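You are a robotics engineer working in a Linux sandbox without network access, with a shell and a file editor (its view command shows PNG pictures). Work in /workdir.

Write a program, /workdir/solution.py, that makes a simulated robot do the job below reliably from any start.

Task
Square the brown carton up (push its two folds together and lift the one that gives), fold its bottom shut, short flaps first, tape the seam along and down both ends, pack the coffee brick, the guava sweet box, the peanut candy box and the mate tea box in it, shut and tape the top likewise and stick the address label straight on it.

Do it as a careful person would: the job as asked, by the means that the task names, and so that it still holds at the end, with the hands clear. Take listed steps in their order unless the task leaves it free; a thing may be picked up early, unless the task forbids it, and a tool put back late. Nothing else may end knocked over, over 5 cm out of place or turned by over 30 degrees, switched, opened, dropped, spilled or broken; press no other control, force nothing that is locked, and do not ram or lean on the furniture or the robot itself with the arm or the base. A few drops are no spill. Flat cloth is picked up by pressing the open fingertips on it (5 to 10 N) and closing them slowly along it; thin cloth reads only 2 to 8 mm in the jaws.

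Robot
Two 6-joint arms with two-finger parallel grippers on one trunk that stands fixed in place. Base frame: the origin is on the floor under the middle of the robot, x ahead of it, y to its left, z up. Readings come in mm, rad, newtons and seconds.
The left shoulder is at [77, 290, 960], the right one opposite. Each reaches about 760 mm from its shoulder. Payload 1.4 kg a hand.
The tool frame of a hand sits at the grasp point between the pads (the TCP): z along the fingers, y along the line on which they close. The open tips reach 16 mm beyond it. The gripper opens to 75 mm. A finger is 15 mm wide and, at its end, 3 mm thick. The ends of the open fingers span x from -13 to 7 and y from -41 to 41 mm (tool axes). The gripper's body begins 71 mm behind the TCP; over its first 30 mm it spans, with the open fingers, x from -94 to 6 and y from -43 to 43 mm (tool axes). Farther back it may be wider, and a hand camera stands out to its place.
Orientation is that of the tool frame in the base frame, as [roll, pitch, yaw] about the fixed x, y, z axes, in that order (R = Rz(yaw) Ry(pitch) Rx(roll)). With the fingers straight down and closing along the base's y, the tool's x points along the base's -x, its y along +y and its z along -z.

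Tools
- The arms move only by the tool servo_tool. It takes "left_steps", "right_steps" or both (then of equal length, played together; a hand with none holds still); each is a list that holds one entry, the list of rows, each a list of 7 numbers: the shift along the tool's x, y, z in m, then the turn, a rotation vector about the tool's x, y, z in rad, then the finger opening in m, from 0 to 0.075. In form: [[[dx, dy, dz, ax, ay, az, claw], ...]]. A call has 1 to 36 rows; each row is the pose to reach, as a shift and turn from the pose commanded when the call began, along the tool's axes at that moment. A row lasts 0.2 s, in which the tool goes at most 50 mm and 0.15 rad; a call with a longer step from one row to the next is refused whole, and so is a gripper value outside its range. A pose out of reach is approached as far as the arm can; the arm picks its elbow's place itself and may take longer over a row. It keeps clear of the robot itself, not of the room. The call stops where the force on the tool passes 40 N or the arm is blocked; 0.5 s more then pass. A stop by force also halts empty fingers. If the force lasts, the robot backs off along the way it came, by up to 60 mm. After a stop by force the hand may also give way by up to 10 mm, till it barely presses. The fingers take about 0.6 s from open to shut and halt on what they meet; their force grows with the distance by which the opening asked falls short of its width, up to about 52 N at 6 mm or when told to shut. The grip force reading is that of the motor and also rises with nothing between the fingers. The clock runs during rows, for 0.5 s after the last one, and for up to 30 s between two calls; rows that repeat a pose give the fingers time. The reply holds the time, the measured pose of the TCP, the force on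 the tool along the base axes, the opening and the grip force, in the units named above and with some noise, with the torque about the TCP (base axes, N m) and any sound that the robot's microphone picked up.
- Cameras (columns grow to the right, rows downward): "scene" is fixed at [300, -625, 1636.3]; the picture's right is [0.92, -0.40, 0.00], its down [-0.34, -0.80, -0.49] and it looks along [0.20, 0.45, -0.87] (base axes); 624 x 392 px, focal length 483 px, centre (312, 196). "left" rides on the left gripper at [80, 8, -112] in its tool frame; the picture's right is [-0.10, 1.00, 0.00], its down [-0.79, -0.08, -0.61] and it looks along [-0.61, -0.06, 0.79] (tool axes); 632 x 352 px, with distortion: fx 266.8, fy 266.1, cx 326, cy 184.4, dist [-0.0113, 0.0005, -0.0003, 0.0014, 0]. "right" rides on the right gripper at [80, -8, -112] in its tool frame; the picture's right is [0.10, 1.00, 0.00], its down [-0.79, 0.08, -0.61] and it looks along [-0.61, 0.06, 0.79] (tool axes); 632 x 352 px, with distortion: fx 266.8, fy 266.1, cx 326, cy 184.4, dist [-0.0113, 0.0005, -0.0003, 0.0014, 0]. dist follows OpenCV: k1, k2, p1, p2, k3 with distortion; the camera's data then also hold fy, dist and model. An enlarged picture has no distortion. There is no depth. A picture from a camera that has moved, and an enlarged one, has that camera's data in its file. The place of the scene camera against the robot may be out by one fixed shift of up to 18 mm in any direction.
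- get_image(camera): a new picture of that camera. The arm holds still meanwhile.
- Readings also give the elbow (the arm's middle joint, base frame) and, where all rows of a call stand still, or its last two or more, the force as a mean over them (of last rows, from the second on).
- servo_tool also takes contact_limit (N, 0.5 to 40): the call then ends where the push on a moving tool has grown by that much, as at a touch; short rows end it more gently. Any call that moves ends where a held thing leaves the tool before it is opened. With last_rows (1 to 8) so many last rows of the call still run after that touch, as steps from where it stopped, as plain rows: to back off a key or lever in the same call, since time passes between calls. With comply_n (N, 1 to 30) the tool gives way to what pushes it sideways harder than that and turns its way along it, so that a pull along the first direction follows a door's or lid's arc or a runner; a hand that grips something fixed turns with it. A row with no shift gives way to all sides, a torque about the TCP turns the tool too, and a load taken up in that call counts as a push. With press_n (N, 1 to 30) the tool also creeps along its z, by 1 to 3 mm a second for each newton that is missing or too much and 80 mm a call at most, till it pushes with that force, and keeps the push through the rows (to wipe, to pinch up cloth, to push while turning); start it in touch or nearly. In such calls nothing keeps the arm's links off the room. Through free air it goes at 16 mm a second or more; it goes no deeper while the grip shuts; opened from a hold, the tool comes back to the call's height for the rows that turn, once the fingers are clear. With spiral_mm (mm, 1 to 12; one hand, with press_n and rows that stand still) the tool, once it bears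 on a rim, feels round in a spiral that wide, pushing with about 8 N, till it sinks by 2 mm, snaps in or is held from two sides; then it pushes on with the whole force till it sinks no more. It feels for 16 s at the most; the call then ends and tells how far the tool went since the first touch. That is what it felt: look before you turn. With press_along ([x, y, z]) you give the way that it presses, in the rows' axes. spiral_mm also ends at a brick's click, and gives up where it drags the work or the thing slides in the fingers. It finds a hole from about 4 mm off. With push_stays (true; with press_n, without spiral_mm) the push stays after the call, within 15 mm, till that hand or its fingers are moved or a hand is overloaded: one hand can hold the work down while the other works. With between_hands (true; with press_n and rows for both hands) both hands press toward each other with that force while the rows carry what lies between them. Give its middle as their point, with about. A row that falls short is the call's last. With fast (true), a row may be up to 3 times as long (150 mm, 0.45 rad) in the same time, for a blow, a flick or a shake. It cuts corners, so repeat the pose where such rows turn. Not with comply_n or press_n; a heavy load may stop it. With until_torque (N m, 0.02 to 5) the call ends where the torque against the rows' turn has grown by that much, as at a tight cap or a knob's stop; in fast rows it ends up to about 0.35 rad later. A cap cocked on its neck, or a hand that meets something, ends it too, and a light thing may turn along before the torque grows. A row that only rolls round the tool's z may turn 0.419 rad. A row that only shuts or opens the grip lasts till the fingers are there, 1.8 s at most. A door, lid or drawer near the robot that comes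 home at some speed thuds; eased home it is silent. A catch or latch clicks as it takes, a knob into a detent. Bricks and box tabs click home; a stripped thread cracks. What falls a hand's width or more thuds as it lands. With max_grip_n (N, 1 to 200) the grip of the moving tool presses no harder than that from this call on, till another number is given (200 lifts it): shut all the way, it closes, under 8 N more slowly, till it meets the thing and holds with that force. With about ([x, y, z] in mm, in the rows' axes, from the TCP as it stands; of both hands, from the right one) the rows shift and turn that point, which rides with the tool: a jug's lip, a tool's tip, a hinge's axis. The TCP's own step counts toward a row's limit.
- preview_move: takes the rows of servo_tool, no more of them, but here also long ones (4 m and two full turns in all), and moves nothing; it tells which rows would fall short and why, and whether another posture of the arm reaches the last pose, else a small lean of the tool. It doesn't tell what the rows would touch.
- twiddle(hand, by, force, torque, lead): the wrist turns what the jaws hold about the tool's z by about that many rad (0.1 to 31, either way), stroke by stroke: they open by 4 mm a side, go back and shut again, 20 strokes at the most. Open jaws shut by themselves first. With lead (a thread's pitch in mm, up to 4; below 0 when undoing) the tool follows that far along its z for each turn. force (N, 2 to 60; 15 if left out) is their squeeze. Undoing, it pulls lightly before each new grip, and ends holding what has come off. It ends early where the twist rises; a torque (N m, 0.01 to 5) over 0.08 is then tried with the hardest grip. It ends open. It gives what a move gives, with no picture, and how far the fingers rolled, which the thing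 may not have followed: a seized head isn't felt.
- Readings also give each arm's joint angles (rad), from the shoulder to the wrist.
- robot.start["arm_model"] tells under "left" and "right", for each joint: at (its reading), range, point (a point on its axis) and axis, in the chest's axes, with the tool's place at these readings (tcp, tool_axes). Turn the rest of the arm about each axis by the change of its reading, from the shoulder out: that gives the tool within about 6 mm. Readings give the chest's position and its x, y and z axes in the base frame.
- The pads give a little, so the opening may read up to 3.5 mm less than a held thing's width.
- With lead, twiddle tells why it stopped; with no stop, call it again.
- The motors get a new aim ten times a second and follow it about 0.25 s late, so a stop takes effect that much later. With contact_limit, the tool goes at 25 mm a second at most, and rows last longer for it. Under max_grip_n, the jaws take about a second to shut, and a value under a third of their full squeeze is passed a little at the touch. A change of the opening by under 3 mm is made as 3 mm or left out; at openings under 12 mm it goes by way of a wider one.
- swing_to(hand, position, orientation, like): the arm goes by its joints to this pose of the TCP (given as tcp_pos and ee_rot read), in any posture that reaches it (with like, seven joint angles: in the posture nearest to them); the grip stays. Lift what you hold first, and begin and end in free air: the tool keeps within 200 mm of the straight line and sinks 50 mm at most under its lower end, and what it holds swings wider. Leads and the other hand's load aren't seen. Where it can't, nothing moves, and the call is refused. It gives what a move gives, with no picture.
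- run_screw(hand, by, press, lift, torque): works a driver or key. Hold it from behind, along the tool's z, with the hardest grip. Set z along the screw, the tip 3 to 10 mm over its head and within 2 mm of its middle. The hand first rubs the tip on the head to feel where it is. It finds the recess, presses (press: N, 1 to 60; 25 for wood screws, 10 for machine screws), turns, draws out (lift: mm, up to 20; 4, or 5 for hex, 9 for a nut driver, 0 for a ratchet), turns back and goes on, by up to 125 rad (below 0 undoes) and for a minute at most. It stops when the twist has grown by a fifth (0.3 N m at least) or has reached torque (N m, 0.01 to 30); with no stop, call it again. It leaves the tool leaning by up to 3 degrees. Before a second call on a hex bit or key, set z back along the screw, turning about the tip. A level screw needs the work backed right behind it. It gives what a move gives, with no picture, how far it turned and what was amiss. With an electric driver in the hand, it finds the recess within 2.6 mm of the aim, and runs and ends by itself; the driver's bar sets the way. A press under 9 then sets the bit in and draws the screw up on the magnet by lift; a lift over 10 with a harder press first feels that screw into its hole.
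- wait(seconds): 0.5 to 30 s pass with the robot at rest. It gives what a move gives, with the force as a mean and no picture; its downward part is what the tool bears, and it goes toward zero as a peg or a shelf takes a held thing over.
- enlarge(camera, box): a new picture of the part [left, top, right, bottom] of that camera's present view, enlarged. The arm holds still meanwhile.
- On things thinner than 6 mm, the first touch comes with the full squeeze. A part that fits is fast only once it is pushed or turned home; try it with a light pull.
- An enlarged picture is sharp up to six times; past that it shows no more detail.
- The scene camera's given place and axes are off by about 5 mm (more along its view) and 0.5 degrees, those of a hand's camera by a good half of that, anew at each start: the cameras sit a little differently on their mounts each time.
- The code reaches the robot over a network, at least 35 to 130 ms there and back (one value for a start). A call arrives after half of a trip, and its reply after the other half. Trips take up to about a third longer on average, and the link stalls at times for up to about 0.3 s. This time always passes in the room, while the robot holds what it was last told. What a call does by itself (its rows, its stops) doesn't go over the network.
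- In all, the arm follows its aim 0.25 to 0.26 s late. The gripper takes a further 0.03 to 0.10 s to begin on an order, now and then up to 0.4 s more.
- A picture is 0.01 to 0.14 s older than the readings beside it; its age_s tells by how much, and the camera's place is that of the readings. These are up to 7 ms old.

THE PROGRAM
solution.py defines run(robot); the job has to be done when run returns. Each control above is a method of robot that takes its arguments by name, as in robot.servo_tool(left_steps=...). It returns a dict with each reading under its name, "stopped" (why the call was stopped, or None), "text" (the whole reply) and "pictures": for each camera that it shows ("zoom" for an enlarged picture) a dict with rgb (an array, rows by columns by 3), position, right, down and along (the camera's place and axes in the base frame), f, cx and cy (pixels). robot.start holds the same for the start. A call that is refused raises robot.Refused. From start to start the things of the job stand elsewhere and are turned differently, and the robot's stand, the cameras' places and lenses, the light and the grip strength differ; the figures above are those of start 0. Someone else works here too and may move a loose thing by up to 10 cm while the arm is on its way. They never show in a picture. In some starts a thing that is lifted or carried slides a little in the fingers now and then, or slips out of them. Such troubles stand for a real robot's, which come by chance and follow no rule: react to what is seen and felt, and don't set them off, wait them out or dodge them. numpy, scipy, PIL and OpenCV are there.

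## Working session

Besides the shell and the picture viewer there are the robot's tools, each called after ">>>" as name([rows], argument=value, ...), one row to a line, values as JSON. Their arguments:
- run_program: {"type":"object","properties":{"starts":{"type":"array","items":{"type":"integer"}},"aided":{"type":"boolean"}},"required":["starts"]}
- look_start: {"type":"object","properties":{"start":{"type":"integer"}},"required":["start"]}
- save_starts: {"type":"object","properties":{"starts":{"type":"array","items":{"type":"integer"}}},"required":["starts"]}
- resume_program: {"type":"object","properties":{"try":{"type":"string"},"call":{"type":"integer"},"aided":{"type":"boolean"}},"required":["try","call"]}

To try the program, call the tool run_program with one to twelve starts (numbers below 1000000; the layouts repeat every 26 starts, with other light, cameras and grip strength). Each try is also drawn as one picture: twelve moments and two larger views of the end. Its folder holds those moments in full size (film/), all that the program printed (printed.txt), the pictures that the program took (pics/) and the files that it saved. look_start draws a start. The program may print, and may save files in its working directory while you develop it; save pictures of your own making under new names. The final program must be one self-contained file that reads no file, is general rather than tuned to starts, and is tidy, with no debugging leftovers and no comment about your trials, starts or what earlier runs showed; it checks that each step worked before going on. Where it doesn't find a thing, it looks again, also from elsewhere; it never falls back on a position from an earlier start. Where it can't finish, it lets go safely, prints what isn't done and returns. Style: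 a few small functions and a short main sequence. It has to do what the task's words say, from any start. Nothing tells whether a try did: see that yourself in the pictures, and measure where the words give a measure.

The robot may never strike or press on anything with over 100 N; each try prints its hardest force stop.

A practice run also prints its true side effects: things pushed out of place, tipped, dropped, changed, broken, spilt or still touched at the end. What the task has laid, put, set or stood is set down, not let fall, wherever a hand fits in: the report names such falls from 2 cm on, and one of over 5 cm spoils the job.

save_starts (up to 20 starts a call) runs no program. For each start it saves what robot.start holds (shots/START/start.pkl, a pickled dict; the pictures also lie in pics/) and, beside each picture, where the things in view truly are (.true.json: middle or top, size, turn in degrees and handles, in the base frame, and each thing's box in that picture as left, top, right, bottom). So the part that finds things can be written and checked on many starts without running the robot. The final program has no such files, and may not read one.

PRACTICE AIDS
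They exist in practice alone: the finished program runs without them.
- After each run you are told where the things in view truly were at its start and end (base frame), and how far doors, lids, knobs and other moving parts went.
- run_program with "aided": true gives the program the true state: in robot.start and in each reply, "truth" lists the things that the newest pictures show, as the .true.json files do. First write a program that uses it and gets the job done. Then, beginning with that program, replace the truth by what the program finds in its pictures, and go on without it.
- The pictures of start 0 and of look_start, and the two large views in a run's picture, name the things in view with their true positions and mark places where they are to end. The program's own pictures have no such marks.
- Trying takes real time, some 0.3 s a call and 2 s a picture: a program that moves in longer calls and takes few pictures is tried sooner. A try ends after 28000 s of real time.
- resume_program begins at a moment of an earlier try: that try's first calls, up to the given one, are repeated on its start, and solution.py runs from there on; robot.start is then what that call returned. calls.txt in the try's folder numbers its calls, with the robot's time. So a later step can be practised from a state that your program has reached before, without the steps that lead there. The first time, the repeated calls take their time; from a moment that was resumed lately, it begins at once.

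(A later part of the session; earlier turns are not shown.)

```bash
cd /workdir; cat src/e_calibrate.py src/f_things.py src/g_find.py src/h_job.py
```

```text
# ---------------------------------------------------------------- calibration

# Where the left hand takes its pictures (x, y, z, heading, tilt, roll); the right one mirrors it.
SURVEY = [(310, 380, 930, -10, 0, 0), (310, 380, 900, -25, 60, 0), (470, 380, 900, -25, 60, 45),
          (310, 380, 1110, 0, 40, 90), (390, 180, 900, 25, 60, 45), (390, 80, 900, -25, 60, 45),
          (310, 80, 1110, 0, 40, 90), (350, 60, 960, 0, 5, 0), (310, -20, 1110, 0, 40, -45),
          (470, -120, 1110, -25, 60, -90), (390, -20, 1040, -25, 20, -90), (310, 280, 970, -75, 60, -90),
          (390, 380, 970, -75, 20, -90), (310, 280, 900, -75, 60, 0)]
# The usual errors of an arm's joint zeros, of its camera's place and turn, and of its TCP in the middle of its range.
ARM_SPREAD = vec(0.5, 0.6, 0.5, 3.5, 1.5, 5, 3, 3, 4, 0.3, 0.3, 0.3, 2.5, 3.5, 1.5)
SCENE_SPREAD = vec(8, 8, 10, 0.6, 0.6, 0.6)
VIEW_SPREAD = vec(0.6, 0.6, 0.6, 0.15, 0.15, 0.15)


def parked(hand):
    return tip_at((200, 490 * SIDE[hand], 930), aim(50 * SIDE[hand]))


def survey(rig):
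    """Pictures of the table from many postures of both hands, and from the scene camera."""
    for hand in SIDE:
        rig.anchor(hand)
        rig.swing(hand, parked(hand))
    views = [rig.photo("scene")]
    height, width = views[0].free.shape
    views += [rig.photo("scene", [x, y, x + width // 2, y + height // 2])
              for x in (0, width // 2) for y in (0, height // 2)]
    for hand, s in SIDE.items():
        for x, y, z, toward, tilt, roll in SURVEY:
            rig.swing(hand, pose((x, s * y, z), aim(s * toward, tilt, s * roll)), hold=3)
            views.append(rig.photo(hand))
        rig.swing(hand, parked(hand))
    return views


def features(view):
    sift = cv2.SIFT_create(1500, contrastThreshold=0.02, enable_precise_upscale=True)
    spots, looks = sift.detectAndCompute(cv2.cvtColor(view.rgb, cv2.COLOR_RGB2GRAY), view.free)
    if looks is None:
        return np.zeros((0, 3)), np.zeros((0, 128), np.float32)
    return view.rays([spot.pt for spot in spots]), np.sqrt(looks / looks.sum(1, keepdims=True))


def matches(first, second, frames, slack):
    """Pairs of features that look alike, and whose rays miss each other by less than slack (rad)."""
    (rays, looks), (other_rays, other_looks) = first, second
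    base = frames[1][:3, 3] - frames[0][:3, 3]
    if min(len(rays), len(other_rays)) < 12 or norm(base) < 20 or frames[0][:3, 2] @ frames[1][:3, 2] < 0.2:
        return np.zeros((2, 0), int)
    miss = np.abs(unit(np.cross(base, rays @ frames[0][:3, :3].T)) @ frames[1][:3, :3] @ other_rays.T)
    alike = np.where(miss < 5 * slack, looks @ other_looks.T, 0)
    mine, theirs = np.arange(len(rays)), alike.argmax(1)
    next_best, best = 2 - 2 * np.partition(alike, -2, axis=1)[:, -2:].T
    good = (best < np.minimum(0.64 * next_best, 0.3)) & (alike.argmax(0)[theirs] == mine) & (miss[mine, theirs] < slack)
    pairs = np.array([mine[good], theirs[good]])
    if slack < 0.05:
        return pairs
    if pairs.shape[1] >= 12:
        a, b = rays[pairs[0]], other_rays[pairs[1]]
        agree = cv2.findEssentialMat(a[:, :2] / a[:, 2:], b[:, :2] / b[:, 2:], np.eye(3), cv2.USAC_MAGSAC, 0.999, 0.004)[1]
        if agree is not None and agree.sum() >= 12:
            return pairs[:, agree.ravel() > 0]
    return pairs[:, :0]


def sightings(found, frames, slack):
    """For each sighting of a point that three pictures or more show: the picture, the point and the ray."""
    counts = [len(rays) for rays, _ in found]
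    first = np.cumsum([0] + counts)
    pairs = np.hstack([matches(found[a], found[b], frames[[a, b]], slack) + first[[a, b], None]
                       for a in range(len(found)) for b in range(a)])
    point = connected_components(coo_matrix((np.ones(pairs.shape[1]), pairs), (first[-1], first[-1])), False)[1]
    picture = np.repeat(np.arange(len(found)), counts)
    pictures = np.bincount(np.unique([point, picture], axis=1)[0])
    good = ((pictures >= 3) & (pictures >= 0.9 * np.bincount(point)))[point]
    return picture[good], np.unique(point[good], return_inverse=True)[1], np.vstack([rays for rays, _ in found])[good]


def summed(index, values, count):
    total = np.zeros((count, *values.shape[1:]))
    np.add.at(total, index, values)
    return total


def bundle(frames, seen, scale):
    """The normal equations for small shifts and turns of all cameras, with the points eliminated."""
    picture, point, rays = seen
    count, points = len(frames), point.max() + 1
    eyes, rays = frames[picture, :3, 3], np.einsum("nij,nj->ni", frames[picture, :3, :3], rays)
    across = np.eye(3) - rays[:, :, None] * rays[:, None]
    trust, far = np.ones(len(rays)), np.full(len(rays), 500.0)
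    for _ in range(5):
        pull = (across + 1e-7 * np.eye(3)) * (trust / far ** 2)[:, None, None]
        places = np.linalg.solve(summed(point, pull, points), summed(point, pull @ (eyes + far[:, None] * rays)[..., None], points))
        way = places[point, :, 0] - eyes
        far, error = np.maximum(norm(way), 50), unit(way) - rays
        trust = 1 / (1 + (norm(error) / scale) ** 2) / 0.002 ** 2
    way = unit(way)
    by_point = (np.eye(3) - way[:, :, None] * way[:, None]) / far[:, None, None]
    by_camera = np.concatenate([-by_point, np.radians(np.cross(np.eye(3), way[:, None]))], axis=2)
    on_point, on_camera = (part.transpose(0, 2, 1) * trust[:, None, None] for part in (by_point, by_camera))
    cover = np.linalg.inv(summed(point, on_point @ by_point, points) + 1e-9 * np.eye(3))
    mixed = summed(point * count + picture, on_camera @ by_point, points * count).reshape(points, 6 * count, 3)
    taken = (mixed @ cover).transpose(1, 0, 2).reshape(6 * count, -1)
    matrix = block_diag(*summed(picture, on_camera @ by_camera, count)) - taken @ mixed.transpose(0, 2, 1).reshape(-1, 6 * count)
    gradient = summed(picture, on_camera @ error[..., None], count).ravel()
    gradient -= taken @ summed(point, on_point @ error[..., None], points).ravel()
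    return matrix, gradient, np.bincount(picture, norm(error) < 0.004, count)


def calibrate(rig, views):
    """Finds the joints' zero errors and the cameras' true places from what the pictures have in common."""
    def frames_for(values):
        for hand, part in zip(SIDE, values[:30].reshape(2, 15)):
            rig.zero[hand], rig.mount[hand] = np.radians(part[:6]), pose(part[6:9], spun(np.radians(part[9:12])))
            middle = pose((400, 200 * SIDE[hand], 850), DOWN)
            rig.base[hand] += middle[:3, 3] + part[12:] - rig.tool_at(hand, ik(hand, middle))[:3, 3]
        rig.mount["scene"] = pose(values[30:33], spun(np.radians(values[33:36])))
        frames = np.array([rig.camera_pose(view) for view in views])
        frames[:, :3, 3] += values[36:].reshape(-1, 6)[:, :3]
        frames[:, :3, :3] = Rotation.from_rotvec(values[36:].reshape(-1, 6)[:, 3:], degrees=True).as_matrix() @ frames[:, :3, :3]
        return frames

    spread = np.concatenate([ARM_SPREAD, ARM_SPREAD, SCENE_SPREAD,
                             *(VIEW_SPREAD * (1 if view.camera in SIDE else 0.01) for view in views)])
    values, found = np.zeros(len(spread)), [features(view) for view in views]
    for slack, scales in ((0.2, (0.1, 0.05, 0.03, 0.02, 0.01, 0.005, 0.003)), (0.006, (0.005, 0.003, 0.002, 0.002, 0.002))):
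        frames = frames_for(values)
        seen = sightings(found, frames, slack)
        if len(seen[0]) < 200:
            raise Trouble("the pictures have too little in common to calibrate the arms")
        nudged = [frames_for(values + 0.1 * step) for step in np.eye(len(values))[:36]]
        slopes = [np.concatenate([(*(b - a)[:3, 3], *np.degrees(rotvec(b @ inv(a)))) for a, b in zip(frames, other)])
                  for other in nudged]
        slopes = np.hstack([np.transpose(slopes) / 0.1, np.eye(6 * len(views))])
        for scale in scales:
            matrix, gradient, agreeing = bundle(frames_for(values), seen, scale)
            values -= np.linalg.solve(slopes.T @ matrix @ slopes + np.diag(spread ** -2), slopes.T @ gradient + values / spread ** 2)
    for view, frame in zip(views, frames_for(values)):
        view.frame = frame
    for hand in SIDE:
        rig.goal[hand] = rig.tool_at(hand, rig.aimed[hand])
    return values, agreeing
# ---------------------------------------------------------------- the things

BOARD, FLAP = 3.5, 76.0
WALLS = ("near", "right", "far", "left")
GOODS = {"coffee brick": (75, 48, 40), "guava sweet box": (75, 50, 34), "peanut candy box": (72, 46, 38),
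         "mate tea box": (70, 50, 40)}
ROLLER = vec(141, -50, 29)  # in the tape gun's frame
LABEL = vec(100, 70)


class Thing:
    """Solids in a frame whose origin lies in the middle of their underside."""

    def __init__(self, name, solids, weight=0.0):
        self.name, self.solids, self.weight, self.frame = name, solids, weight, None

    def shape(self):
        return self.solids

    def parts(self, frame=None):
        return [at(self.frame if frame is None else frame, solid) for solid in self.shape()]

    def middle(self):
        corners = np.vstack([np.vstack(part) for part in self.parts()])
        return (corners.min(0) + corners.max(0)) / 2

    def yaw(self):
        return heading(self.frame[:3, 0])


class Carton(Thing):
    """Its frame lies amid the walls: x from left to right, z toward the end whose flaps are worked on."""

    def __init__(self):
        super().__init__("carton", None, 0.6)
        self.angles = dict.fromkeys(WALLS, 0.0) | {"corner": 2.0}  # of these flaps, and between the walls
        self.other_end = 0.0  # the angle of the other flaps

    def hinge(self, wall):
        """The frame at the upper edge of a wall, inside: x along it, y inward."""
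        ways = [200 * X, 150 * rot(Z, self.angles["corner"]) @ X]
        ways += [-way for way in ways]
        k = WALLS.index(wall)
        return pose(ways[k - 1] / 2 + (47 if k % 2 else 50.5) * Z, axes(Z, ways[k]))

    def flap(self, wall, angle=None):
        """The frame of a flap on the table: z from its hinge to its edge."""
        return self.frame @ self.hinge(wall) @ pose(turn=rot(X, -(self.angles[wall] if angle is None else angle)))

    def shape(self):
        solids = []
        for wall, half, free in zip(WALLS, (100, 75) * 2, (100, 71.5) * 2):
            hinge, flap = self.hinge(wall), block((-free, free), (-BOARD, 0), (0, FLAP))
            high = hinge[2, 3]
            solids += [at(hinge, block((-half, half), (-BOARD, 0), (-2 * high, 0))),
                       at(hinge @ pose(turn=rot(X, -self.angles[wall])), flap),
                       at(hinge @ pose(-2 * high * Z, rot(Y, 180) @ rot(X, -self.other_end)), flap)]
        return solids

    def placed(self, x, y, yaw, pitch=0.0, up=0.0):
        """Its frame on the table, or up above it; with a pitch of 90 it lies, its open end to the robot."""
        turn = rot(Z, yaw) @ rot(X, pitch)
        return pose((x, y, TABLE + up - min((solid @ turn[2]).min() for solid in self.shape())), turn)


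def make_things():
    gun = [drum(33, 8, 55, (4, 54)), drum(33, 8, 37, (54, 58)), block((-153, -24), (-28, -6), (10, 48)),
           drum(*ROLLER[:2], 12.5, (4, 54))]
    things = [Carton(), Thing("tape gun", gun, 5.0), Thing("tray", [block((-100, 100), (-85, 85), (0, 12))]),
              Thing("feeder", [block((-59, 59), (-60, 60), (0, 75))]),
              Thing("label", [block((-50, 50), (-35, 35), (0, 0.3))])]
    things += [Thing(name, [block((-a / 2, a / 2), (-b / 2, b / 2), (0, c))], 1.5) for name, (a, b, c) in GOODS.items()]
    return {thing.name: thing for thing in things}
# ---------------------------------------------------------------- finding things

def find_things(job):
    raise NotImplementedError


def fit(thing, views, others, wide=False):
    raise NotImplementedError
# ---------------------------------------------------------------- the robot among the things

STAND = skin([block((-100, 135), (-450, 450), (700, 885))], 25)
SIGHT = unit(vec(-0.42, 0, 0.9))  # where a hand's camera sees best, in the tool's axes


class Missed(Trouble):
    """A grip or a push that failed, and may be tried again once the thing has been found anew."""

    def __init__(self, text, thing=None):
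        super().__init__(text)
        self.thing = thing


class Job(Rig):
    """The rig, with what it knows of the things on the table."""

    def __init__(self, robot):
        super().__init__(robot)
        self.things, self.clutter, self.held = make_things(), np.zeros((0, 3)), {}
        self.carton, self.gun, self.label = (self.things[name] for name in ("carton", "tape gun", "label"))

    def play(self, ways, jaws=None, hold=0, **options):
        done = super().play(ways, jaws, hold, **options)
        for hand, (thing, grip) in list(self.held.items()):
            thing.frame = self.read(hand) @ grip
            if hand in ways and not done and "left the tool" in self.now["text"]:
                self.let_go(hand)
                raise Missed(f"the {thing.name} slipped out of the fingers", thing)
        return done

    def hold(self, hand, thing):
        self.held[hand] = (thing, inv(self.read(hand)) @ thing.frame)
        self.weight[hand] = (thing.weight, at(inv(self.read(hand)), thing.middle()))

    def let_go(self, hand):
        self.held.pop(hand, None)
        self.weight[hand] = (0, TIP)

    def carrying(self, hand, frame):
        """The tool's pose for the held thing to lie in this frame."""
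        return frame @ inv(self.held[hand][1])

    def body(self, hand, tool, jaw=None):
        """Points all over an arm and its load."""
        parts = arm_skin(hand, 5 * round((self.jaw[hand] if jaw is None else jaw) / 5))
        if hand in self.held:
            thing, grip = self.held[hand]
            parts = parts + [(6, skin(thing.parts(grip), 15))]
        return np.vstack(arm_at(hand, tool, parts))

    def obstacles(self, *but):
        """All but these things and hands, for measuring gaps."""
        loads = [thing for thing, _ in self.held.values()]
        things = [thing for thing in self.things.values() if thing not in (*but, *loads) and thing.frame is not None]
        arms = [self.body(hand, self.goal[hand]) for hand in SIDE if hand not in but]
        return cKDTree(np.vstack([STAND, self.clutter, *arms, *(skin(thing.parts()) for thing in things)]))

    def ease(self, hand, tools, obstacles, jaw=None, enough=10.0):
        """The least of the joints' room (degrees) and half the gap to obstacles (mm) at these poses."""
        least = min(enough, *(self.room(hand, tool) for tool in tools))
        return min(least, *(gap(self.body(hand, tool, jaw), obstacles) / 2 - 2 for tool in tools)) if least > 0 else least

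    def raised(self, hand, tool, by):
        return self.leant(hand, pose(by * Z) @ tool)

    def travel(self, hand, tool, jaw=None):
        """Goes to a pose through free air, by a way that is clear of things."""
        obstacles, widest, start = self.obstacles(hand), max(self.jaw[hand], jaw or 0), self.goal[hand]

        @lru_cache(maxsize=None)
        def leg(a, b):
            tools = self.joint_way(hand, stops[a], stops[b])
            clouds = (self.body(hand, tool, self.jaw[hand] if a == 0 else widest) for tool in tools)
            return min(min(gap(cloud, obstacles), cloud[:, 2].min() - TABLE + 5) for cloud in clouds)

        stops = [start, tool, tip_at((330, 340 * SIDE[hand], 1050), aim(0, 35))]
        stops += [self.raised(hand, end @ pose(-back * Z), up) for end in (start, tool) for back, up in ((0, 70), (70, 30), (30, 160))]
        choices = [[()] + [(k,) for k in group if self.room(hand, stops[k]) > 2] for group in ((2,), (3, 4, 5), (6, 7, 8))]
        routes = [(0, *first, *middle, *last, 1) for middle, first, last in product(*choices)]
        enough = min(22, leg(0, 0) - 3, leg(1, 1) - 3)
        route = best(sorted(routes, key=len), lambda route: min(map(leg, route, route[1:])), enough)
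        for stop in route[1:]:
            if not self.swing(hand, stops[stop], jaw if len(route) == 2 or stop != route[1] else None):
                raise Trouble(f"the {hand} arm was stopped on its way")

    def park(self, *hands):
        for hand in hands:
            if apart(self.goal[hand], parked(hand))[0] > 20:
                self.travel(hand, parked(hand), 75)

    def watching(self, hand, thing, turn=0):
        """A pose from which a hand's camera has a good view of a thing."""
        s, middle, obstacles = SIDE[hand], thing.middle(), self.obstacles(hand)
        distance = 210 + max(norm(part - middle).max() for part in thing.parts())
        eye, tools = self.bracket[hand][:3, 3], []
        for way, steep, spin in product((115, 135, 95, 155, 180), (50, 65), range(0, 360, 30)):
            sight = -rot(Z, s * (way + turn)) @ rot(Y, -steep) @ X
            tools.append(tip_at(middle - distance * sight, axes(sight, rot(sight, spin) @ Z) @ axes(SIGHT, X).T, eye))
        return best(tools, lambda tool: self.ease(hand, [tool], obstacles, 75, 15), 15)

    def glance(self, thing, hands=SIDE):
        """Finds a thing anew from where the cameras are."""
        views = [self.photo(hand) for hand in hands] + self.scene_photos(thing)
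        return fit(thing, views, [other for other in self.things.values() if other is not thing])

    def scene_photos(self, thing):
        spots = self.overview.pixels(np.vstack([np.vstack(part) for part in thing.parts()]))
        size = self.overview.free.shape[::-1]
        low, high = np.clip([spots.min(0) - 35, spots.max(0) + 35], 0, size).astype(int).tolist()
        return [self.photo("scene", low + high)] if min(np.subtract(high, low)) > 60 else []

    def look(self, thing, hands=None):
        """Finds a thing anew, with the hands drawn back to see it; from elsewhere too if need be."""
        if not hands:
            hands = SIDE if thing is self.carton else ["left" if thing.frame[1, 3] > -150 else "right"]
            self.park(*(hand for hand in SIDE if hand not in hands))
        for turn in (0, 40, -30):
            for hand in hands:
                self.travel(hand, self.watching(hand, thing, turn), 75)
                self.play({hand: [self.goal[hand]]}, hold=1)
            if self.glance(thing, hands):
                return
        raise Trouble(f"the {thing.name} can't be found")


def gap(points, obstacles):
    return min(obstacles.query(points, distance_upper_bound=40)[0].min(), 40)


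def best(choices, score, enough=np.inf):
    """The first choice whose score is enough, or else the one with the highest."""
    scored = []
    for choice in choices:
        scored.append((score(choice), choice))
        if scored[-1][0] >= enough:
            break
    return max(scored, key=lambda pair: pair[0])[1]
```

```bash
cd /workdir; cat src/i_handle.py src/j_square.py src/l_tape.py
```

```text
# ---------------------------------------------------------------- taking and putting

HANDLE = vec(-50, -17, 27)  # where the gun is gripped: ahead to move it, reversed to tape with it
AHEAD, REVERSED = [pose(HANDLE, aim(0, tilt)) for tilt in (0, 12, 24, 36)], pose(HANDLE, aim(180, -15))


def persist(job, thing, done, act, tries=3):
    """Acts, and looks at what came of it, till the thing is as it should be."""
    for _ in range(tries):
        if done():
            return
        try:
            act()
        except Missed as miss:
            recover(job, miss, thing)
        job.look(thing)
    if not done():
        raise Trouble(f"the {thing.name} didn't come right in {tries} tries")


def recover(job, miss, but=None):
    print(f"Once more, as {miss}.")
    withdraw(job)
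    if miss.thing not in (None, but):
        job.look(miss.thing)


def withdraw(job):
    """Opens the hands and draws them back."""
    for hand in (hand for hand in SIDE if not near_to(job.goal[hand], parked(hand), 20, 10)):
        job.let_go(hand)
        job.forget(hand)
        job.grip(hand, min(job.width(hand) + 16, 75))
        job.go(hand, job.raised(hand, job.goal[hand] @ pose(-45 * Z), 15), speed=80)


def take(job, hand, thing, grip, jaw, width, squeeze=200, way_in=55 * Z):
    """Takes a loose thing by a grip that is given in its frame."""
    seen = thing.frame
    job.travel(hand, job.leant(hand, pose(way_in) @ seen @ grip, 3), jaw)
    if not job.glance(thing, [hand]) or apart(seen, thing.frame)[0] > 15:
        raise Missed(f"the {thing.name} is no longer where it was", thing)
    tool = thing.frame @ grip
    job.go(hand, pose(0.7 * way_in) @ tool, speed=60)
    job.settle(hand)
    if not job.go(hand, tool, contact_limit=12) or not -5 < job.grip(hand, 0, max_grip_n=squeeze) - width < 9:
        raise Missed(f"the fingers didn't get hold of the {thing.name}", thing)
    off = inv(job.read(hand)) @ tool
    thing.frame = job.read(hand) @ pose(off[:3, 3] * (1, 0, 1), spun(rotvec(off) * Y)) @ inv(grip)
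    job.hold(hand, thing)


def put_down(job, hand, frame, jaw, above=30):
    tool = job.carrying(hand, frame)
    job.travel(hand, pose(above * Z) @ tool)
    job.settle(hand)
    job.go(hand, pose(4 * Z) @ tool, speed=60)
    job.let_go(hand)
    job.go(hand, tool, speed=20)
    job.grip(hand, jaw)
    job.go(hand, job.raised(hand, tool, 60))


def near_to(frame, other, distance, angle):
    return all(np.less(apart(frame, other), (distance, angle)))


def move_gun(job, place):
    def act():
        grip = best(AHEAD, lambda grip: min(job.room("right", pose(30 * Z) @ frame @ grip) for frame in (job.gun.frame, place)), 6)
        take(job, "right", job.gun, grip, 60, 21)
        job.shift("right", 30 * Z, speed=80)
        put_down(job, "right", place, 60)

    persist(job, job.gun, lambda: near_to(job.gun.frame, place, 18, 8), act, 4)
# ---------------------------------------------------------------- squaring the carton up

LOWER_TIP, UPPER_TIP = vec(0, -4.5, 16), vec(0, 8, 16)  # of the right hand, opened by 9 mm, at the fold


def ground(carton, frame=None):
    """The frame on the table under the middle of the lying carton's lowest wall, x to the right."""
    frame = carton.frame if frame is None else frame
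    return flat(*(frame @ carton.hinge("near") @ pose(-50.5 * Z))[:2, 3], TABLE, heading(frame[:3, 0]))


def at_left_fold(base, x=-103, z=0):
    return base @ tip_at((x, -28, z), aim(0, 27, -90))


def at_right_fold(base, angle, out=0, up=0):
    """The right hand with its upper fingertip on the fold that rises."""
    spot = vec(100 + out, -28, 4 + up) + rot(Y, -max(angle, 2)) @ (150 * X)
    return base @ tip_at(spot, aim(160, np.interp(angle, (15, 60), (37, 25)), 90), UPPER_TIP)


def nearest_corner(job, name):
    """The least x and y of a thing."""
    return np.min([part.min((0, 1)) for part in job.things[name].parts()], 0)[:2]


def place_to_square(job):
    """Where the flat carton lies in reach of both hands, with room for the left one beside the tray."""
    (front, edge), (x, y) = nearest_corner(job, "tray"), job.carton.frame[:2, 3]
    left_fold = min(edge - 64, nearest_corner(job, "feeder")[1] - 25, max(y + 175, -120))
    x = max(min(x, 460 if left_fold > -140 else 430, nearest_corner(job, "label")[0] - 80), front + 50, 390)
    return job.carton.placed(x, left_fold - 175, -90, 90)


def gun_aside(job, busy, grips):
    """The place nearest to the gun's own that is clear of busy points, and where it can be taken by these grips."""
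    busy, outline = cKDTree(np.vstack([job.clutter, *busy])), skin(job.gun.shape(), 15)

    def ease(place):
        room = min(max(job.room("right", pose(30 * Z) @ place @ grip) for grip in choice) for choice in grips)
        return min(room, gap(at(place, outline), busy) / 2 - 2) if room > 0 else room

    x = job.gun_home[0, 3]
    places = [flat(x + dx, y, TABLE, yaw) for dx, y, yaw in product(range(-80, 21, 20), range(-510, -720, -15), (45, 30, 60, 15, 0, -15))]
    return best([job.gun.frame] + sorted(places, key=lambda place: abs(heading(place[:3, 0]) - 45) * 5 + apart(place, job.gun_home)[0]), ease, 7)


def drag(job, place):
    """Presses open fingertips on the flat carton, and draws it toward a place."""
    carton, obstacles = job.carton, job.obstacles(*SIDE, job.carton)
    start = carton.frame
    end = blend(start, place, min(1, 60 / max(apart(start, place)[1], 1)))
    grips = [tip_at((x, 5, z), rot(X, -90) @ aim(toward)) for x, z in ((0, 0), (0, 50), (60, 50), (-60, 50)) for toward in range(0, 360, 45)]
    hand, grip = best(list(product(("right", "left"), grips)),
                      lambda how: job.ease(how[0], [start @ how[1], end @ how[1]], obstacles, 75), 10)
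    job.travel(hand, pose(40 * Z) @ start @ grip, 75)
    if not job.glance(carton, [hand]) or apart(start, carton.frame)[0] > 15:
        raise Missed("the carton is no longer where it was", carton)
    pull = unit((end @ grip - start @ grip)[:3, 3]) * 4
    job.go(hand, [pose(8 * Z) @ start @ grip, loaded(hand, start @ grip, -8 * Z)], speed=50)
    job.go(hand, [loaded(hand, blend(start, end, share) @ grip, pull - 8 * Z) for share in (0.1, 0.4, 0.7, 1)], speed=70, spin=25)
    lag = (at(end @ grip, TIP) - at(job.read(hand), TIP)) * (1, 1, 0)
    job.go(hand, pose(lag) @ job.goal[hand], speed=40)
    job.go(hand, [job.read(hand), pose(40 * Z) @ job.read(hand)], speed=70)
    carton.frame = end


def meet_folds(job, base, angle):
    """Brings the fingertips to the folds. A flat carton's hinge is felt from the table. Gives the shifted base."""
    job.travel("left", at_left_fold(base, -115, 25), 0)
    job.travel("right", at_right_fold(base, angle, 20, 18), 9)
    for hand in SIDE:
        job.settle(hand)
    sink = -3 if angle < 8 else 0
    for x, out in ((-114, 16), (-94, 0)):
        job.move({"left": at_left_fold(base, x), "right": at_right_fold(base, angle, out, sink)}, speed=30)
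    along, left = base[:3, 0], job.read("left")
    job.move({"left": loaded("left", left, 10 * along - 4 * Z),
              "right": loaded("right", pose(-sink * Z) @ job.read("right"), -10 * along, UPPER_TIP)}, speed=30)
    off = (at(job.read("right"), UPPER_TIP) - at(at_right_fold(base, angle), UPPER_TIP)) @ along
    return pose(off * along) @ base, left


def open_up(job):
    """Pushes the folds together and lifts the right one, then folds on past square, as the creases spring back."""
    carton = job.carton
    first = carton.angles["corner"]
    base, left = meet_folds(job, ground(carton), first)
    along = base[:3, 0]

    def push_to(angle, force):
        tool = at_right_fold(base, angle)
        return loaded("right", tool, base[:3, :3] @ force, UPPER_TIP)

    for angle in [angle for angle in (6, 10, 15, 25, 40, 55, 70, 80, 90) if angle > first]:
        force, way = min(24, 200 / angle + 4), unit(200 * X + rot(Y, -angle) @ (150 * X))
        job.move({"left": loaded("left", left, force * along - 4 * Z),
                  "right": push_to(angle, -force * way - np.interp(angle, (40, 70), (0, 3)) * Z)}, speed=50)
        if angle > 20 and norm(at(job.read("right"), UPPER_TIP) - at(at_right_fold(base, angle), UPPER_TIP)) > 22:
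            raise Missed("the fold didn't give")
    clear = min(nearest_corner(job, name)[1] for name in ("tray", "feeder")) - 95
    aside = pose(max(0, base[1, 3] + 100 - clear) * along)
    base, left = aside @ base, job.raised("left", aside @ left, 3)
    job.move({"left": loaded("left", left, 5 * along), "right": push_to(90, vec(-3, 0, -3))}, speed=40)
    job.go("left", [job.raised("left", pose(-12 * along) @ left, 60), job.raised("left", pose(-40 * along) @ left, 110)])
    carton.angles["corner"] = 138
    carton.frame = base @ carton.placed(75 * np.cos(np.radians(138)), 0, 0, 90, -TABLE)
    job.park("left")
    job.go("right", [push_to(angle, rot(Y, -angle) @ (-6.5 * X) - 2.5 * X) for angle in (100, 110, 120, 130, 137, 143)], speed=50, hold=2)
    job.go("right", [push_to(angle, rot(Y, -angle) @ (-4 * X)) for angle in range(140, 95, -10)], speed=70)
    job.shift("right", 40 * Z + 30 * along, speed=60)
    carton.angles["corner"] = 85
    carton.frame = base @ carton.placed(6, 0, 0, 90, -TABLE)


def square_up(job):
    carton, place = job.carton, place_to_square(job)
    hand = [job.body("right", at_right_fold(ground(carton, place), 0, out, -3), 10) for out in (0, 18)]
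    move_gun(job, gun_aside(job, hand + [skin(carton.parts(frame)) for frame in (place, carton.frame)], [AHEAD]))
    persist(job, carton, lambda: near_to(carton.frame, place, 12, 5), lambda: drag(job, place), tries=6)
    persist(job, carton, lambda: carton.angles["corner"] > 76, lambda: open_up(job), tries=4)
# ---------------------------------------------------------------- taping

def seam(carton):
    """The frame in the middle of the shut end; the tape is drawn along its x."""
    return carton.frame @ flat(0, 0, 54, 180)


def hold_shut(job):
    """The left hand gathers both long flaps between its open fingers, and presses them down."""
    tool = seam(job.carton) @ tip_at((30, 0, 0), aim(180, 55))
    job.travel("left", pose(80 * Z) @ tool, 75)
    job.settle("left")
    job.go("left", pose(40 * Z) @ tool, speed=40)
    job.go("left", pose(15 * Z) @ tool, 55, speed=30)
    job.go("left", loaded("left", pose(2 * Z) @ tool, -14 * Z), speed=30)
    job.carton.angles.update(near=90.0, far=90.0)


def hold_aside(job):
    """The left hand makes way for the gun, and goes on pressing beside the seam."""
    line = seam(job.carton)
    tool = line @ tip_at((10, -56, 2), aim(138, 65, -90))
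    job.go("left", pose(25 * Z + 20 * line[:3, 0]) @ job.read("left"), speed=80)
    job.go("left", pose(25 * Z) @ tool, 0)
    job.go("left", loaded("left", tool, -15 * Z), speed=40)


def draw_tape(job):
    """Rolls the tape up the right end, along the seam and down the left end. Gives the rips heard on each."""
    line, rips = seam(job.carton), []
    roller = at(job.held["right"][1], ROLLER)

    def gun(x, z, lean, push=(0, 0, 0)):
        frame = line @ pose((x, 0, z), rot(Y, -lean) @ axes(Y, -Z)) @ pose(-ROLLER)
        return loaded("right", job.carrying("right", frame), line[:3, :3] @ push, roller)

    def hover(*where):
        job.go("right", gun(*where), speed=60, spin=30)
        job.settle("right", roller)

    def roll(push, *places):
        job.go("right", [gun(*place, push) for place in places], speed=30, spin=25)

    def count():
        rips.append(job.heard.count("rip"))
        job.heard.clear()

    job.travel("right", gun(-165, 10, 12))
    hover(-135, -53, 12)
    job.heard.clear()
    roll(5 * X, (-116, -53, 12), (-116, -25, 12), (-116, 2, 12))
    count()
    job.go("right", gun(-122, 25, 5), speed=50)
    hover(-93, 25, 0)
    roll(-8 * Z, (-93, 12.5, 0), (-25, 12.5, 0))
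    hold_aside(job)
    roll(-7 * Z, (10, 12.5, -7), (45, 12.5, -16), (75, 12.5, -26), (97, 12.5, -35))
    count()
    job.go("right", [gun(100, 30, -40), gun(132, 30, -52)], speed=60)
    hover(130, -8, -52)
    roll(-6 * X, (116, -8, -52), (116, -32, -52), (116, -56, -52))
    count()
    job.go("right", [gun(146, -58, -50), gun(150, 45, -40)], speed=60)
    job.go("left", job.raised("left", job.read("left") @ pose(-40 * Z), 30))
    return rips


def tape(job):
    carton, gun, rips = job.carton, job.gun, np.zeros(3)

    def shut():
        return min(carton.angles["near"], carton.angles["far"]) > 82

    def act():
        nonlocal rips
        hold_shut(job)
        job.look(carton, ["right"])
        if not shut():
            raise Missed("the long flaps didn't shut")
        park = gun.frame
        take(job, "right", gun, REVERSED, 60, 21)
        job.shift("right", 60 * Z, speed=100)
        rips += draw_tape(job)
        job.travel("left", job.watching("left", carton), 75)
        put_down(job, "right", park, 60)

    move_gun(job, gun_aside(job, [skin([drum(*carton.frame[:2, 3], 250, (740, 760))])], [AHEAD, [REVERSED]]))
    persist(job, carton, lambda: shut() and all(rips >= (2, 9, 2)), act)
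```

```bash
cd /workdir; cat src/k_flaps.py src/m_pack.py src/n_label.py src/z_main.py
```

```text
# ---------------------------------------------------------------- standing the carton up, and folding its flaps

FOLD_YAW, TAPE_YAW = -88, -48


def station(job, yaw):
    """Where the carton stands to be worked on: in line with the tray, and clear of it and of the feeder."""
    edge = min(nearest_corner(job, name)[1] for name in ("tray", "feeder"))
    half = np.abs(rot(Z, yaw)[1]) @ (103.5, 78.5, 0)
    return np.clip(job.things["tray"].frame[0, 3] - 20, 420, 445), min(-205, edge - half - 20), yaw


def edge_grip(along, slant, turn, out=62):
    """A pinch on a flap, in its frame; with no slant the fingers point at the hinge."""
    z = rot(Y, -slant) @ -Z
    return pose((along, -BOARD / 2, out), axes(z, np.cross(turn * Y, z)))


def pinch(job, hand, way, jaw=32):
    job.travel(hand, way[0], jaw)
    job.settle(hand)
    job.go(hand, way[1:], speed=60)
    if not 1.2 < job.grip(hand, 0, max_grip_n=200) < 8:
        raise Missed("the fingers didn't get hold of a flap")


def rest_angle(most):
    """Where a flap comes to rest that has been folded so far."""
    return 0.575 * most - 6.9


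def stands(carton):
    return carton.frame[2, 2] > 0.9


def stand_up(job):
    """Lifts the lying carton by its uppermost flap, and sets it down with its open end up."""
    carton, obstacles, end = job.carton, job.obstacles(*SIDE, job.carton), vec(*station(job, FOLD_YAW))
    start, flap = vec(*carton.frame[:2, 3], carton.yaw()), carton.flap("far")
    frames = [carton.placed(*(end + pitch / 80 * (start - end)), pitch, 14) for pitch in (76, 60, 40, 20, 0)]

    def way(how):
        along, slant, dip = how
        tool = flap @ edge_grip(along, slant, -1)
        first = pose(tool[:3, 3], rot(carton.frame[:3, 0], -dip) @ tool[:3, :3])
        return [pose(flap[:3, :3] @ (20, -12, 45)) @ first, first] + [frame @ inv(carton.frame) @ tool for frame in frames]

    tools = way(best(list(product((40, 20, 60), (-60, -50, -70), (12, 18))), lambda how: job.ease("left", way(how), obstacles, 30), 8))
    job.park("right")
    pinch(job, "left", tools[:2])
    job.hold("left", carton)
    job.go("left", tools[2:], speed=100, spin=30)
    job.shift("left", -15 * Z, speed=40)
    job.let_go("left")
    job.grip("left", 25)
    job.go("left", job.raised("left", job.goal["left"], 50), speed=70)
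    carton.frame = carton.placed(*end)


def crease(job, wall):
    """Folds a short flap halfway by a pinch. So creased, it keeps the walls square."""
    carton, obstacles = job.carton, job.obstacles(*SIDE, job.carton)
    others = cKDTree(skin([part for part in carton.parts()[0:3] + carton.parts()[6:9]], 6))
    first = carton.angles[wall]

    def way(how, angles=(0, 0.5, 1)):
        return [carton.flap(wall, first + share * (52 - first)) @ edge_grip(*how[1:]) for share in angles]

    def ease(how):
        least = job.ease(how[0], way(how), obstacles, 5)
        return min(least, gap(job.body(how[0], way(how)[-1], 5), others) * 1.5) if least > 3 else least

    how = best(list(product(("right", "left"), (-25, 25, -10, 10), (15, -15, 30, -30), (1, -1))), ease, 10)
    hand, tools = how[0], way(how, np.linspace(0, 1, 6))
    job.park(other(hand))
    pinch(job, hand, [job.raised(hand, tools[0], 48), tools[0]])
    job.go(hand, tools[1:] + tools[4:1:-1], speed=60, spin=30)
    job.grip(hand, 20)
    job.go(hand, job.raised(hand, tools[2] @ pose(-15 * Z), 40), speed=80)
    carton.angles[wall] = rest_angle(52)


def other(hand):
    return "left" if hand == "right" else "right"


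def fold_short_flaps(job, most):
    """Pushes both short flaps in at once, so that the light carton stays in its place."""
    carton = job.carton

    def tool(hand, angle, off=7):
        toward = np.interp(angle, (20, 85), (10, 6) if hand == "left" else (165, 178)) + carton.yaw()
        spot = at(carton.flap(hand, angle), (0, -off, np.interp(angle, (60, 100), (52, 46))))
        return tip_at(spot, aim(toward, np.interp(angle, (20, 90, 140), (45, 40, 34))))

    first = min(carton.angles[hand] for hand in SIDE)
    for hand in ("right", "left"):
        job.travel(hand, job.raised(hand, tool(hand, first, 26), 50), 0)
    job.move({hand: tool(hand, first, 22) for hand in SIDE})
    job.move({hand: [tool(hand, angle) for angle in np.linspace(first + 5, most, 12)] for hand in SIDE}, speed=60, hold=1)
    job.move({hand: [tool(hand, angle) for angle in np.linspace(most, 70, 5)] + [job.raised(hand, tool(hand, 70), 75)] for hand in SIDE}, speed=80)
    carton.angles.update(left=rest_angle(most - 8), right=rest_angle(most - 8))


def by_its_end(carton, wall, angle, out=0):
    """The left hand's pinch on the left end of a long flap."""
    k = 1 if wall == "far" else -1
    return carton.flap(wall, angle) @ edge_grip(k * (86 + out), -k * 75, -k, 56 + out / 4)


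def fold_long_flap(job, wall, then_to=None):
    """Rolls a long flap in by its end, while the right hand keeps the short ones down till it covers them."""
    carton = job.carton
    first = carton.angles[wall]
    palm = carton.frame @ tip_at((-44, -18 if wall == "far" else 18, 49), aim(180, 45, 180), (-5, 0, 16))
    obstacles = job.obstacles(*SIDE, carton)
    most = best(range(96, 71, -3), lambda angle: job.ease("left", [by_its_end(carton, wall, angle)], obstacles, 5), 1.5)
    pinch(job, "left", [by_its_end(carton, wall, first, 45), by_its_end(carton, wall, first)], 36)
    if min(carton.angles["left"], carton.angles["right"]) < 80:
        job.travel("right", pose(95 * Z) @ palm, 0)
        job.go("right", palm, speed=60)
        job.go("left", [by_its_end(carton, wall, angle) for angle in np.linspace(first, 40, 5)], spin=30)
        job.go("right", [pose(100 * Z) @ palm, job.raised("right", pose(140 * carton.frame[:3, 0]) @ palm, 70)], speed=90)
        first = 40
    job.go("left", [by_its_end(carton, wall, angle) for angle in (*np.linspace(first, most, 7), *np.linspace(most, 42, 4))], spin=30)
    carton.angles.update({wall: 40, "left": 87, "right": 87})
    if then_to is not None:
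        slide(job, wall, 42, then_to)
    job.grip("left", 25)
    job.go("left", by_its_end(carton, wall, 42, 45))


def slide(job, wall, angle, place):
    """Slides the carton to a place by the flap that the left hand holds."""
    carton = job.carton
    grip, start = inv(carton.frame) @ by_its_end(carton, wall, angle), carton.frame
    job.go("left", [blend(start, place, share) @ grip for share in (0.25, 0.5, 0.75, 1)], speed=60, spin=25)
    carton.frame = place


def reposition(job, yaw):
    """Sees to it that the standing carton is at its station."""
    carton, place = job.carton, job.carton.placed(*station(job, yaw))

    def act():
        angle = carton.angles["near"]
        pinch(job, "left", [by_its_end(carton, "near", angle, 45), by_its_end(carton, "near", angle)], 36)
        slide(job, "near", angle, place)
        job.grip("left", 25)
        job.go("left", by_its_end(carton, "near", angle, 45))

    persist(job, carton, lambda: near_to(carton.frame, place, 18, 7), act)


def set_upright(job):
    persist(job, job.carton, lambda: stands(job.carton), lambda: stand_up(job))


def fold_flaps(job):
    """Folds the short flaps, then the long ones, which stay ajar till they are held for the tape."""
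    carton, angles, empty = job.carton, job.carton.angles, job.carton.other_end < 45
    for wall in ("right", "left") if empty else ():
        persist(job, carton, lambda: angles[wall] > 13, lambda: crease(job, wall))
    reposition(job, FOLD_YAW)
    persist(job, carton, lambda: min(angles["left"], angles["right"]) > 52, lambda: fold_short_flaps(job, 142 if empty else 130))
    reposition(job, FOLD_YAW)
    persist(job, carton, lambda: angles["far"] > 29, lambda: fold_long_flap(job, "far"))
    place = carton.placed(*station(job, TAPE_YAW))
    persist(job, carton, lambda: angles["near"] > 29, lambda: fold_long_flap(job, "near", place))
    reposition(job, TAPE_YAW)


def end_pushes(axis, pitch, push=0.0, off=0.0, share=1.0):
    """Both hands at the carton's end walls: the left turns it with open fingertips, the right is the pivot."""
    hows = {"left": (27 + pitch, 10, 0), "right": vec(60, 68, 205) + share * vec(-15, -23, -25)}
    tools = {}
    for hand, (swung, slant, roll) in hows.items():
        s = SIDE[hand]
        turn = rot(X, swung) @ rot(Y, s * slant) @ axes(s * X, -Z) @ rot(Z, roll)
        tools[hand] = loaded(hand, axis @ tip_at(-s * (103.5 + off) * X, turn), s * push * axis[:3, 0])
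    return tools


def together(rows):
    return {hand: [row[hand] for row in rows] for hand in SIDE}


def tip_over(job):
    """Lays the carton on its side, its taped end away from the robot."""
    carton, (x, y, yaw) = job.carton, station(job, FOLD_YAW + 3)

    def axis(frame):
        return flat(*at(frame, (0, -33, 1.5)), heading(frame[:3, 0]))

    def on_the_way(pitch, up):
        return axis(carton.placed(x, y, yaw, pitch, up))

    start = axis(carton.frame)
    for hand, tool in end_pushes(start, 0, off=24, share=0).items():
        job.travel(hand, tool @ pose(-10 * Z), 54 if hand == "left" else 0)
    job.move(end_pushes(start, 0, off=18, share=0))
    job.move(end_pushes(start, 0, 13, share=0), speed=30)
    job.move(together([end_pushes(blend(start, on_the_way(0, 0), share), 0, 13, share=share) for share in (0.25, 0.5, 0.75, 1)]), speed=80, spin=30)
    job.move(together([end_pushes(on_the_way(pitch, 16), pitch, 13) for pitch in range(0, -91, -10)]), speed=70, spin=30)
    job.move(together([end_pushes(on_the_way(-90, -2), -90, 13), end_pushes(on_the_way(-90, 0), -90, off=25)]), speed=40)
    job.move(end_pushes(on_the_way(-90, 60), -90, off=30))
    carton.angles.update(dict.fromkeys(WALLS, 0.0), corner=90.0)
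    carton.other_end = 90.0
    carton.frame = carton.placed(x, y, yaw, 90)


def turn_over(job):
    persist(job, job.carton, lambda: job.carton.other_end > 45, lambda: tip_over(job))
    set_upright(job)
# ---------------------------------------------------------------- packing

PITCH = 12  # of the hand in the carton, which lifts its camera over the flap
SLOTS = ((1, 40, 12), (-1, 40, 12), (1, -24, 0), (-1, -24, 0))  # the end, the way across, and the hand's lean


def box_grip(good, end, pitch, lean):
    """Fingers on a box's long sides, the camera over one end."""
    return flat(0, 0, GOODS[good.name][2], 90 - 90 * end) @ tip_at((-14, 0, -16), rot(X, lean) @ aim(180, -pitch))


def grip_for(job, hand, good, frames, obstacles):
    """The most upright grip with which a hand has room at a box in these frames; None if there is none."""
    wanted = PITCH if hand == "right" else 0
    hows = product((1, -1), (12, 4, -4) if hand == "right" else (0, 12, -12, -24, -36), (0, 7, -7, 14, -14))
    for how in sorted(hows, key=lambda how: abs(how[1] - wanted) + abs(how[2])):
        tools = [frame @ box_grip(good, *how) for frame in frames]
        if job.ease(hand, tools + [pose(55 * Z) @ tool for tool in tools], obstacles, 65) > 4:
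            return how


def take_box(job, hand, good, how):
    width = GOODS[good.name][1]
    take(job, hand, good, box_grip(good, *how), 72, width - 1, squeeze=12)
    good.frame = job.read(hand) @ inv(box_grip(good, how[0], how[1], 0))
    job.hold(hand, good)
    job.shift(hand, 55 * Z, speed=100)


def free_places(job, good):
    """Places for a box on the tray's floor or on the table, those nearest to the right shoulder first."""
    tray = job.things["tray"]
    others, outline = job.obstacles(*SIDE, good, tray), good.shape()[0][0] + 0.0
    spots = sorted(product(range(300, 481, 20), range(-120, 141, 20)), key=lambda spot: norm(spot - shoulder("right")[:2]))
    for (x, y), yaw in product(spots, (135, 90, 0)):
        corners = np.abs(at(inv(tray.frame) @ flat(x, y, TABLE, yaw), outline))[:, :2] - (100, 85)
        on_tray, beside = corners.max() < -8, corners.min(0).max() > 14 and x > tray.frame[0, 3] - 50
        place = flat(x, y, TABLE + 4 * on_tray, yaw)
        if (on_tray or beside) and gap(skin(good.parts(place)), others) > 18:
            yield place


def bring_near(job, good):
    """The left hand sets a box where the right one can take it. Tells whether there was such a place."""
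    obstacles = job.obstacles(*SIDE, good, job.things["tray"])
    for place in free_places(job, good):
        if grip_for(job, "right", good, [place], obstacles):
            for turned in (place, place @ flat(0, 0, 0, 180)):
                if how := grip_for(job, "left", good, [good.frame, turned], obstacles):
                    job.park("right")
                    take_box(job, "left", good, how)
                    put_down(job, "left", turned, GOODS[good.name][1] + 16, above=55)
                    job.look(good)
                    return True
    return False


def put_in(job, good, how, slot):
    end, across, lean = slot
    carton, (_, width, height) = job.carton, GOODS[good.name]
    job.park("left")
    take_box(job, "right", good, how)
    spot = vec(44 * end, across, -47)
    tool = carton.frame @ pose(spot, rot(X, lean)) @ box_grip(good, end, PITCH, 0)
    tool = pose((TABLE + 9 - min(part[..., 2].min() for part in good.parts(tool @ job.held["right"][1]))) * Z) @ tool
    inward = -carton.frame[:3, :3] @ (spot * (0.5, 0.5, 0))
    way = [job.raised("right", pose(inward) @ tool, 195), pose(90 * Z + inward / 2) @ tool, pose(45 * Z) @ tool]
    job.travel("right", way[0])
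    job.go("right", way[1:], speed=100)
    job.settle("right")
    job.go("right", tool, contact_limit=10)
    if job.read("right")[2, 3] > tool[2, 3] + 12:
        raise Missed(f"the {good.name} came down on something", good)
    job.let_go("right")
    job.grip("right", width + 9)
    job.go("right", way[::-1], speed=100)
    good.frame = carton.frame @ pose(spot)


def inside(carton, good):
    return all(np.abs(at(inv(carton.frame), good.middle())) < (85, 62, 35))


def pack(job):
    """Packs the goods in the order asked; one that no hand can get at waits till the others have made room."""
    goods, carton = [job.things[name] for name in GOODS], job.carton
    for _ in range(16):
        waiting = [good for good in goods if not inside(carton, good)]
        if not waiting:
            for name in GOODS:
                del job.things[name]
            return
        for good in waiting:
            try:
                if how := grip_for(job, "right", good, [good.frame], job.obstacles(*SIDE, good, job.things["tray"])):
                    put_in(job, good, how, SLOTS[len(goods) - len(waiting)])
                    if not job.glance(good, ["right"]):
                        job.look(good)
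                    job.look(carton, ["right"])
                elif not bring_near(job, good):
                    continue
            except Missed as miss:
                recover(job, miss)
            break
    raise Trouble("not all of the goods are in the carton")
# ---------------------------------------------------------------- the label

LABEL_GRIP = tip_at((-33, 0, 0), aim(0, 68, 90))


def label_place(carton):
    """On the near long flap, lengthwise."""
    return carton.frame @ flat(0, -34, 54, 0)


def dab(job, place, x):
    tool = tip_at(at(place, (x, 0, 0)), aim(10))
    job.go("right", [pose(max(0, 15 - job.read("right")[2, 3] + tool[2, 3]) * Z) @ job.read("right"), pose(12 * Z) @ tool], speed=70)
    job.go("right", loaded("right", tool, -7 * Z), speed=30)


def stick_label(job):
    label, place = job.label, label_place(job.carton)
    along = label.frame[:3, 0]
    take(job, "left", label, LABEL_GRIP, 36, 0, way_in=-45 * (label.frame @ LABEL_GRIP)[:3, 2])
    job.shift("left", 30 * Z - 60 * along, speed=40)
    tool = job.carrying("left", pose(5 * Z) @ place)
    job.travel("left", pose(60 * Z) @ tool)
    job.go("left", pose(25 * Z) @ tool, speed=50)
    job.settle("left")
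    job.go("left", tool, speed=40)
    job.travel("right", tip_at(at(place, (32, 0, 60)), aim(10)), 30)
    dab(job, place, 32)
    job.let_go("left")
    job.grip("left", 16)
    job.go("left", pose(5 * Z - 30 * place[:3, 0]) @ tool, speed=30)
    job.go("left", pose(30 * Z - 70 * place[:3, 0]) @ tool)
    job.park("left")
    for x in (10, -15, -38):
        dab(job, place, x)
    job.shift("right", 70 * Z)
    label.frame = place


def label_carton(job):
    persist(job, job.label, lambda: near_to(job.label.frame, label_place(job.carton), 25, 10), lambda: stick_label(job))
# ---------------------------------------------------------------- the job

def get_ready(job):
    views = survey(job)
    calibrate(job, views)
    job.overview = views[0]
    find_things(job, views)
    job.gun_home = job.gun.frame


def shut_bottom(job):
    set_upright(job)
    fold_flaps(job)


def put_gun_back(job):
    move_gun(job, job.gun_home)


STEPS = (("find the things", get_ready), ("square the carton up", square_up), ("fold its bottom shut", shut_bottom),
         ("tape its bottom", tape), ("turn it over", turn_over), ("pack the goods", pack), ("fold its top shut", fold_flaps),
         ("tape its top", tape), ("stick the label on", label_carton), ("put the tape gun back", put_gun_back))


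def run(robot):
    job = Job(robot)
    for number, (_, step) in enumerate(STEPS):
        try:
            step(job)
        except Trouble as trouble:
            print(f"Stopped, as {trouble}. Not done:", ", ".join(words for words, _ in STEPS[number:]))
            withdraw(job)
            break
    job.park(*SIDE)
```

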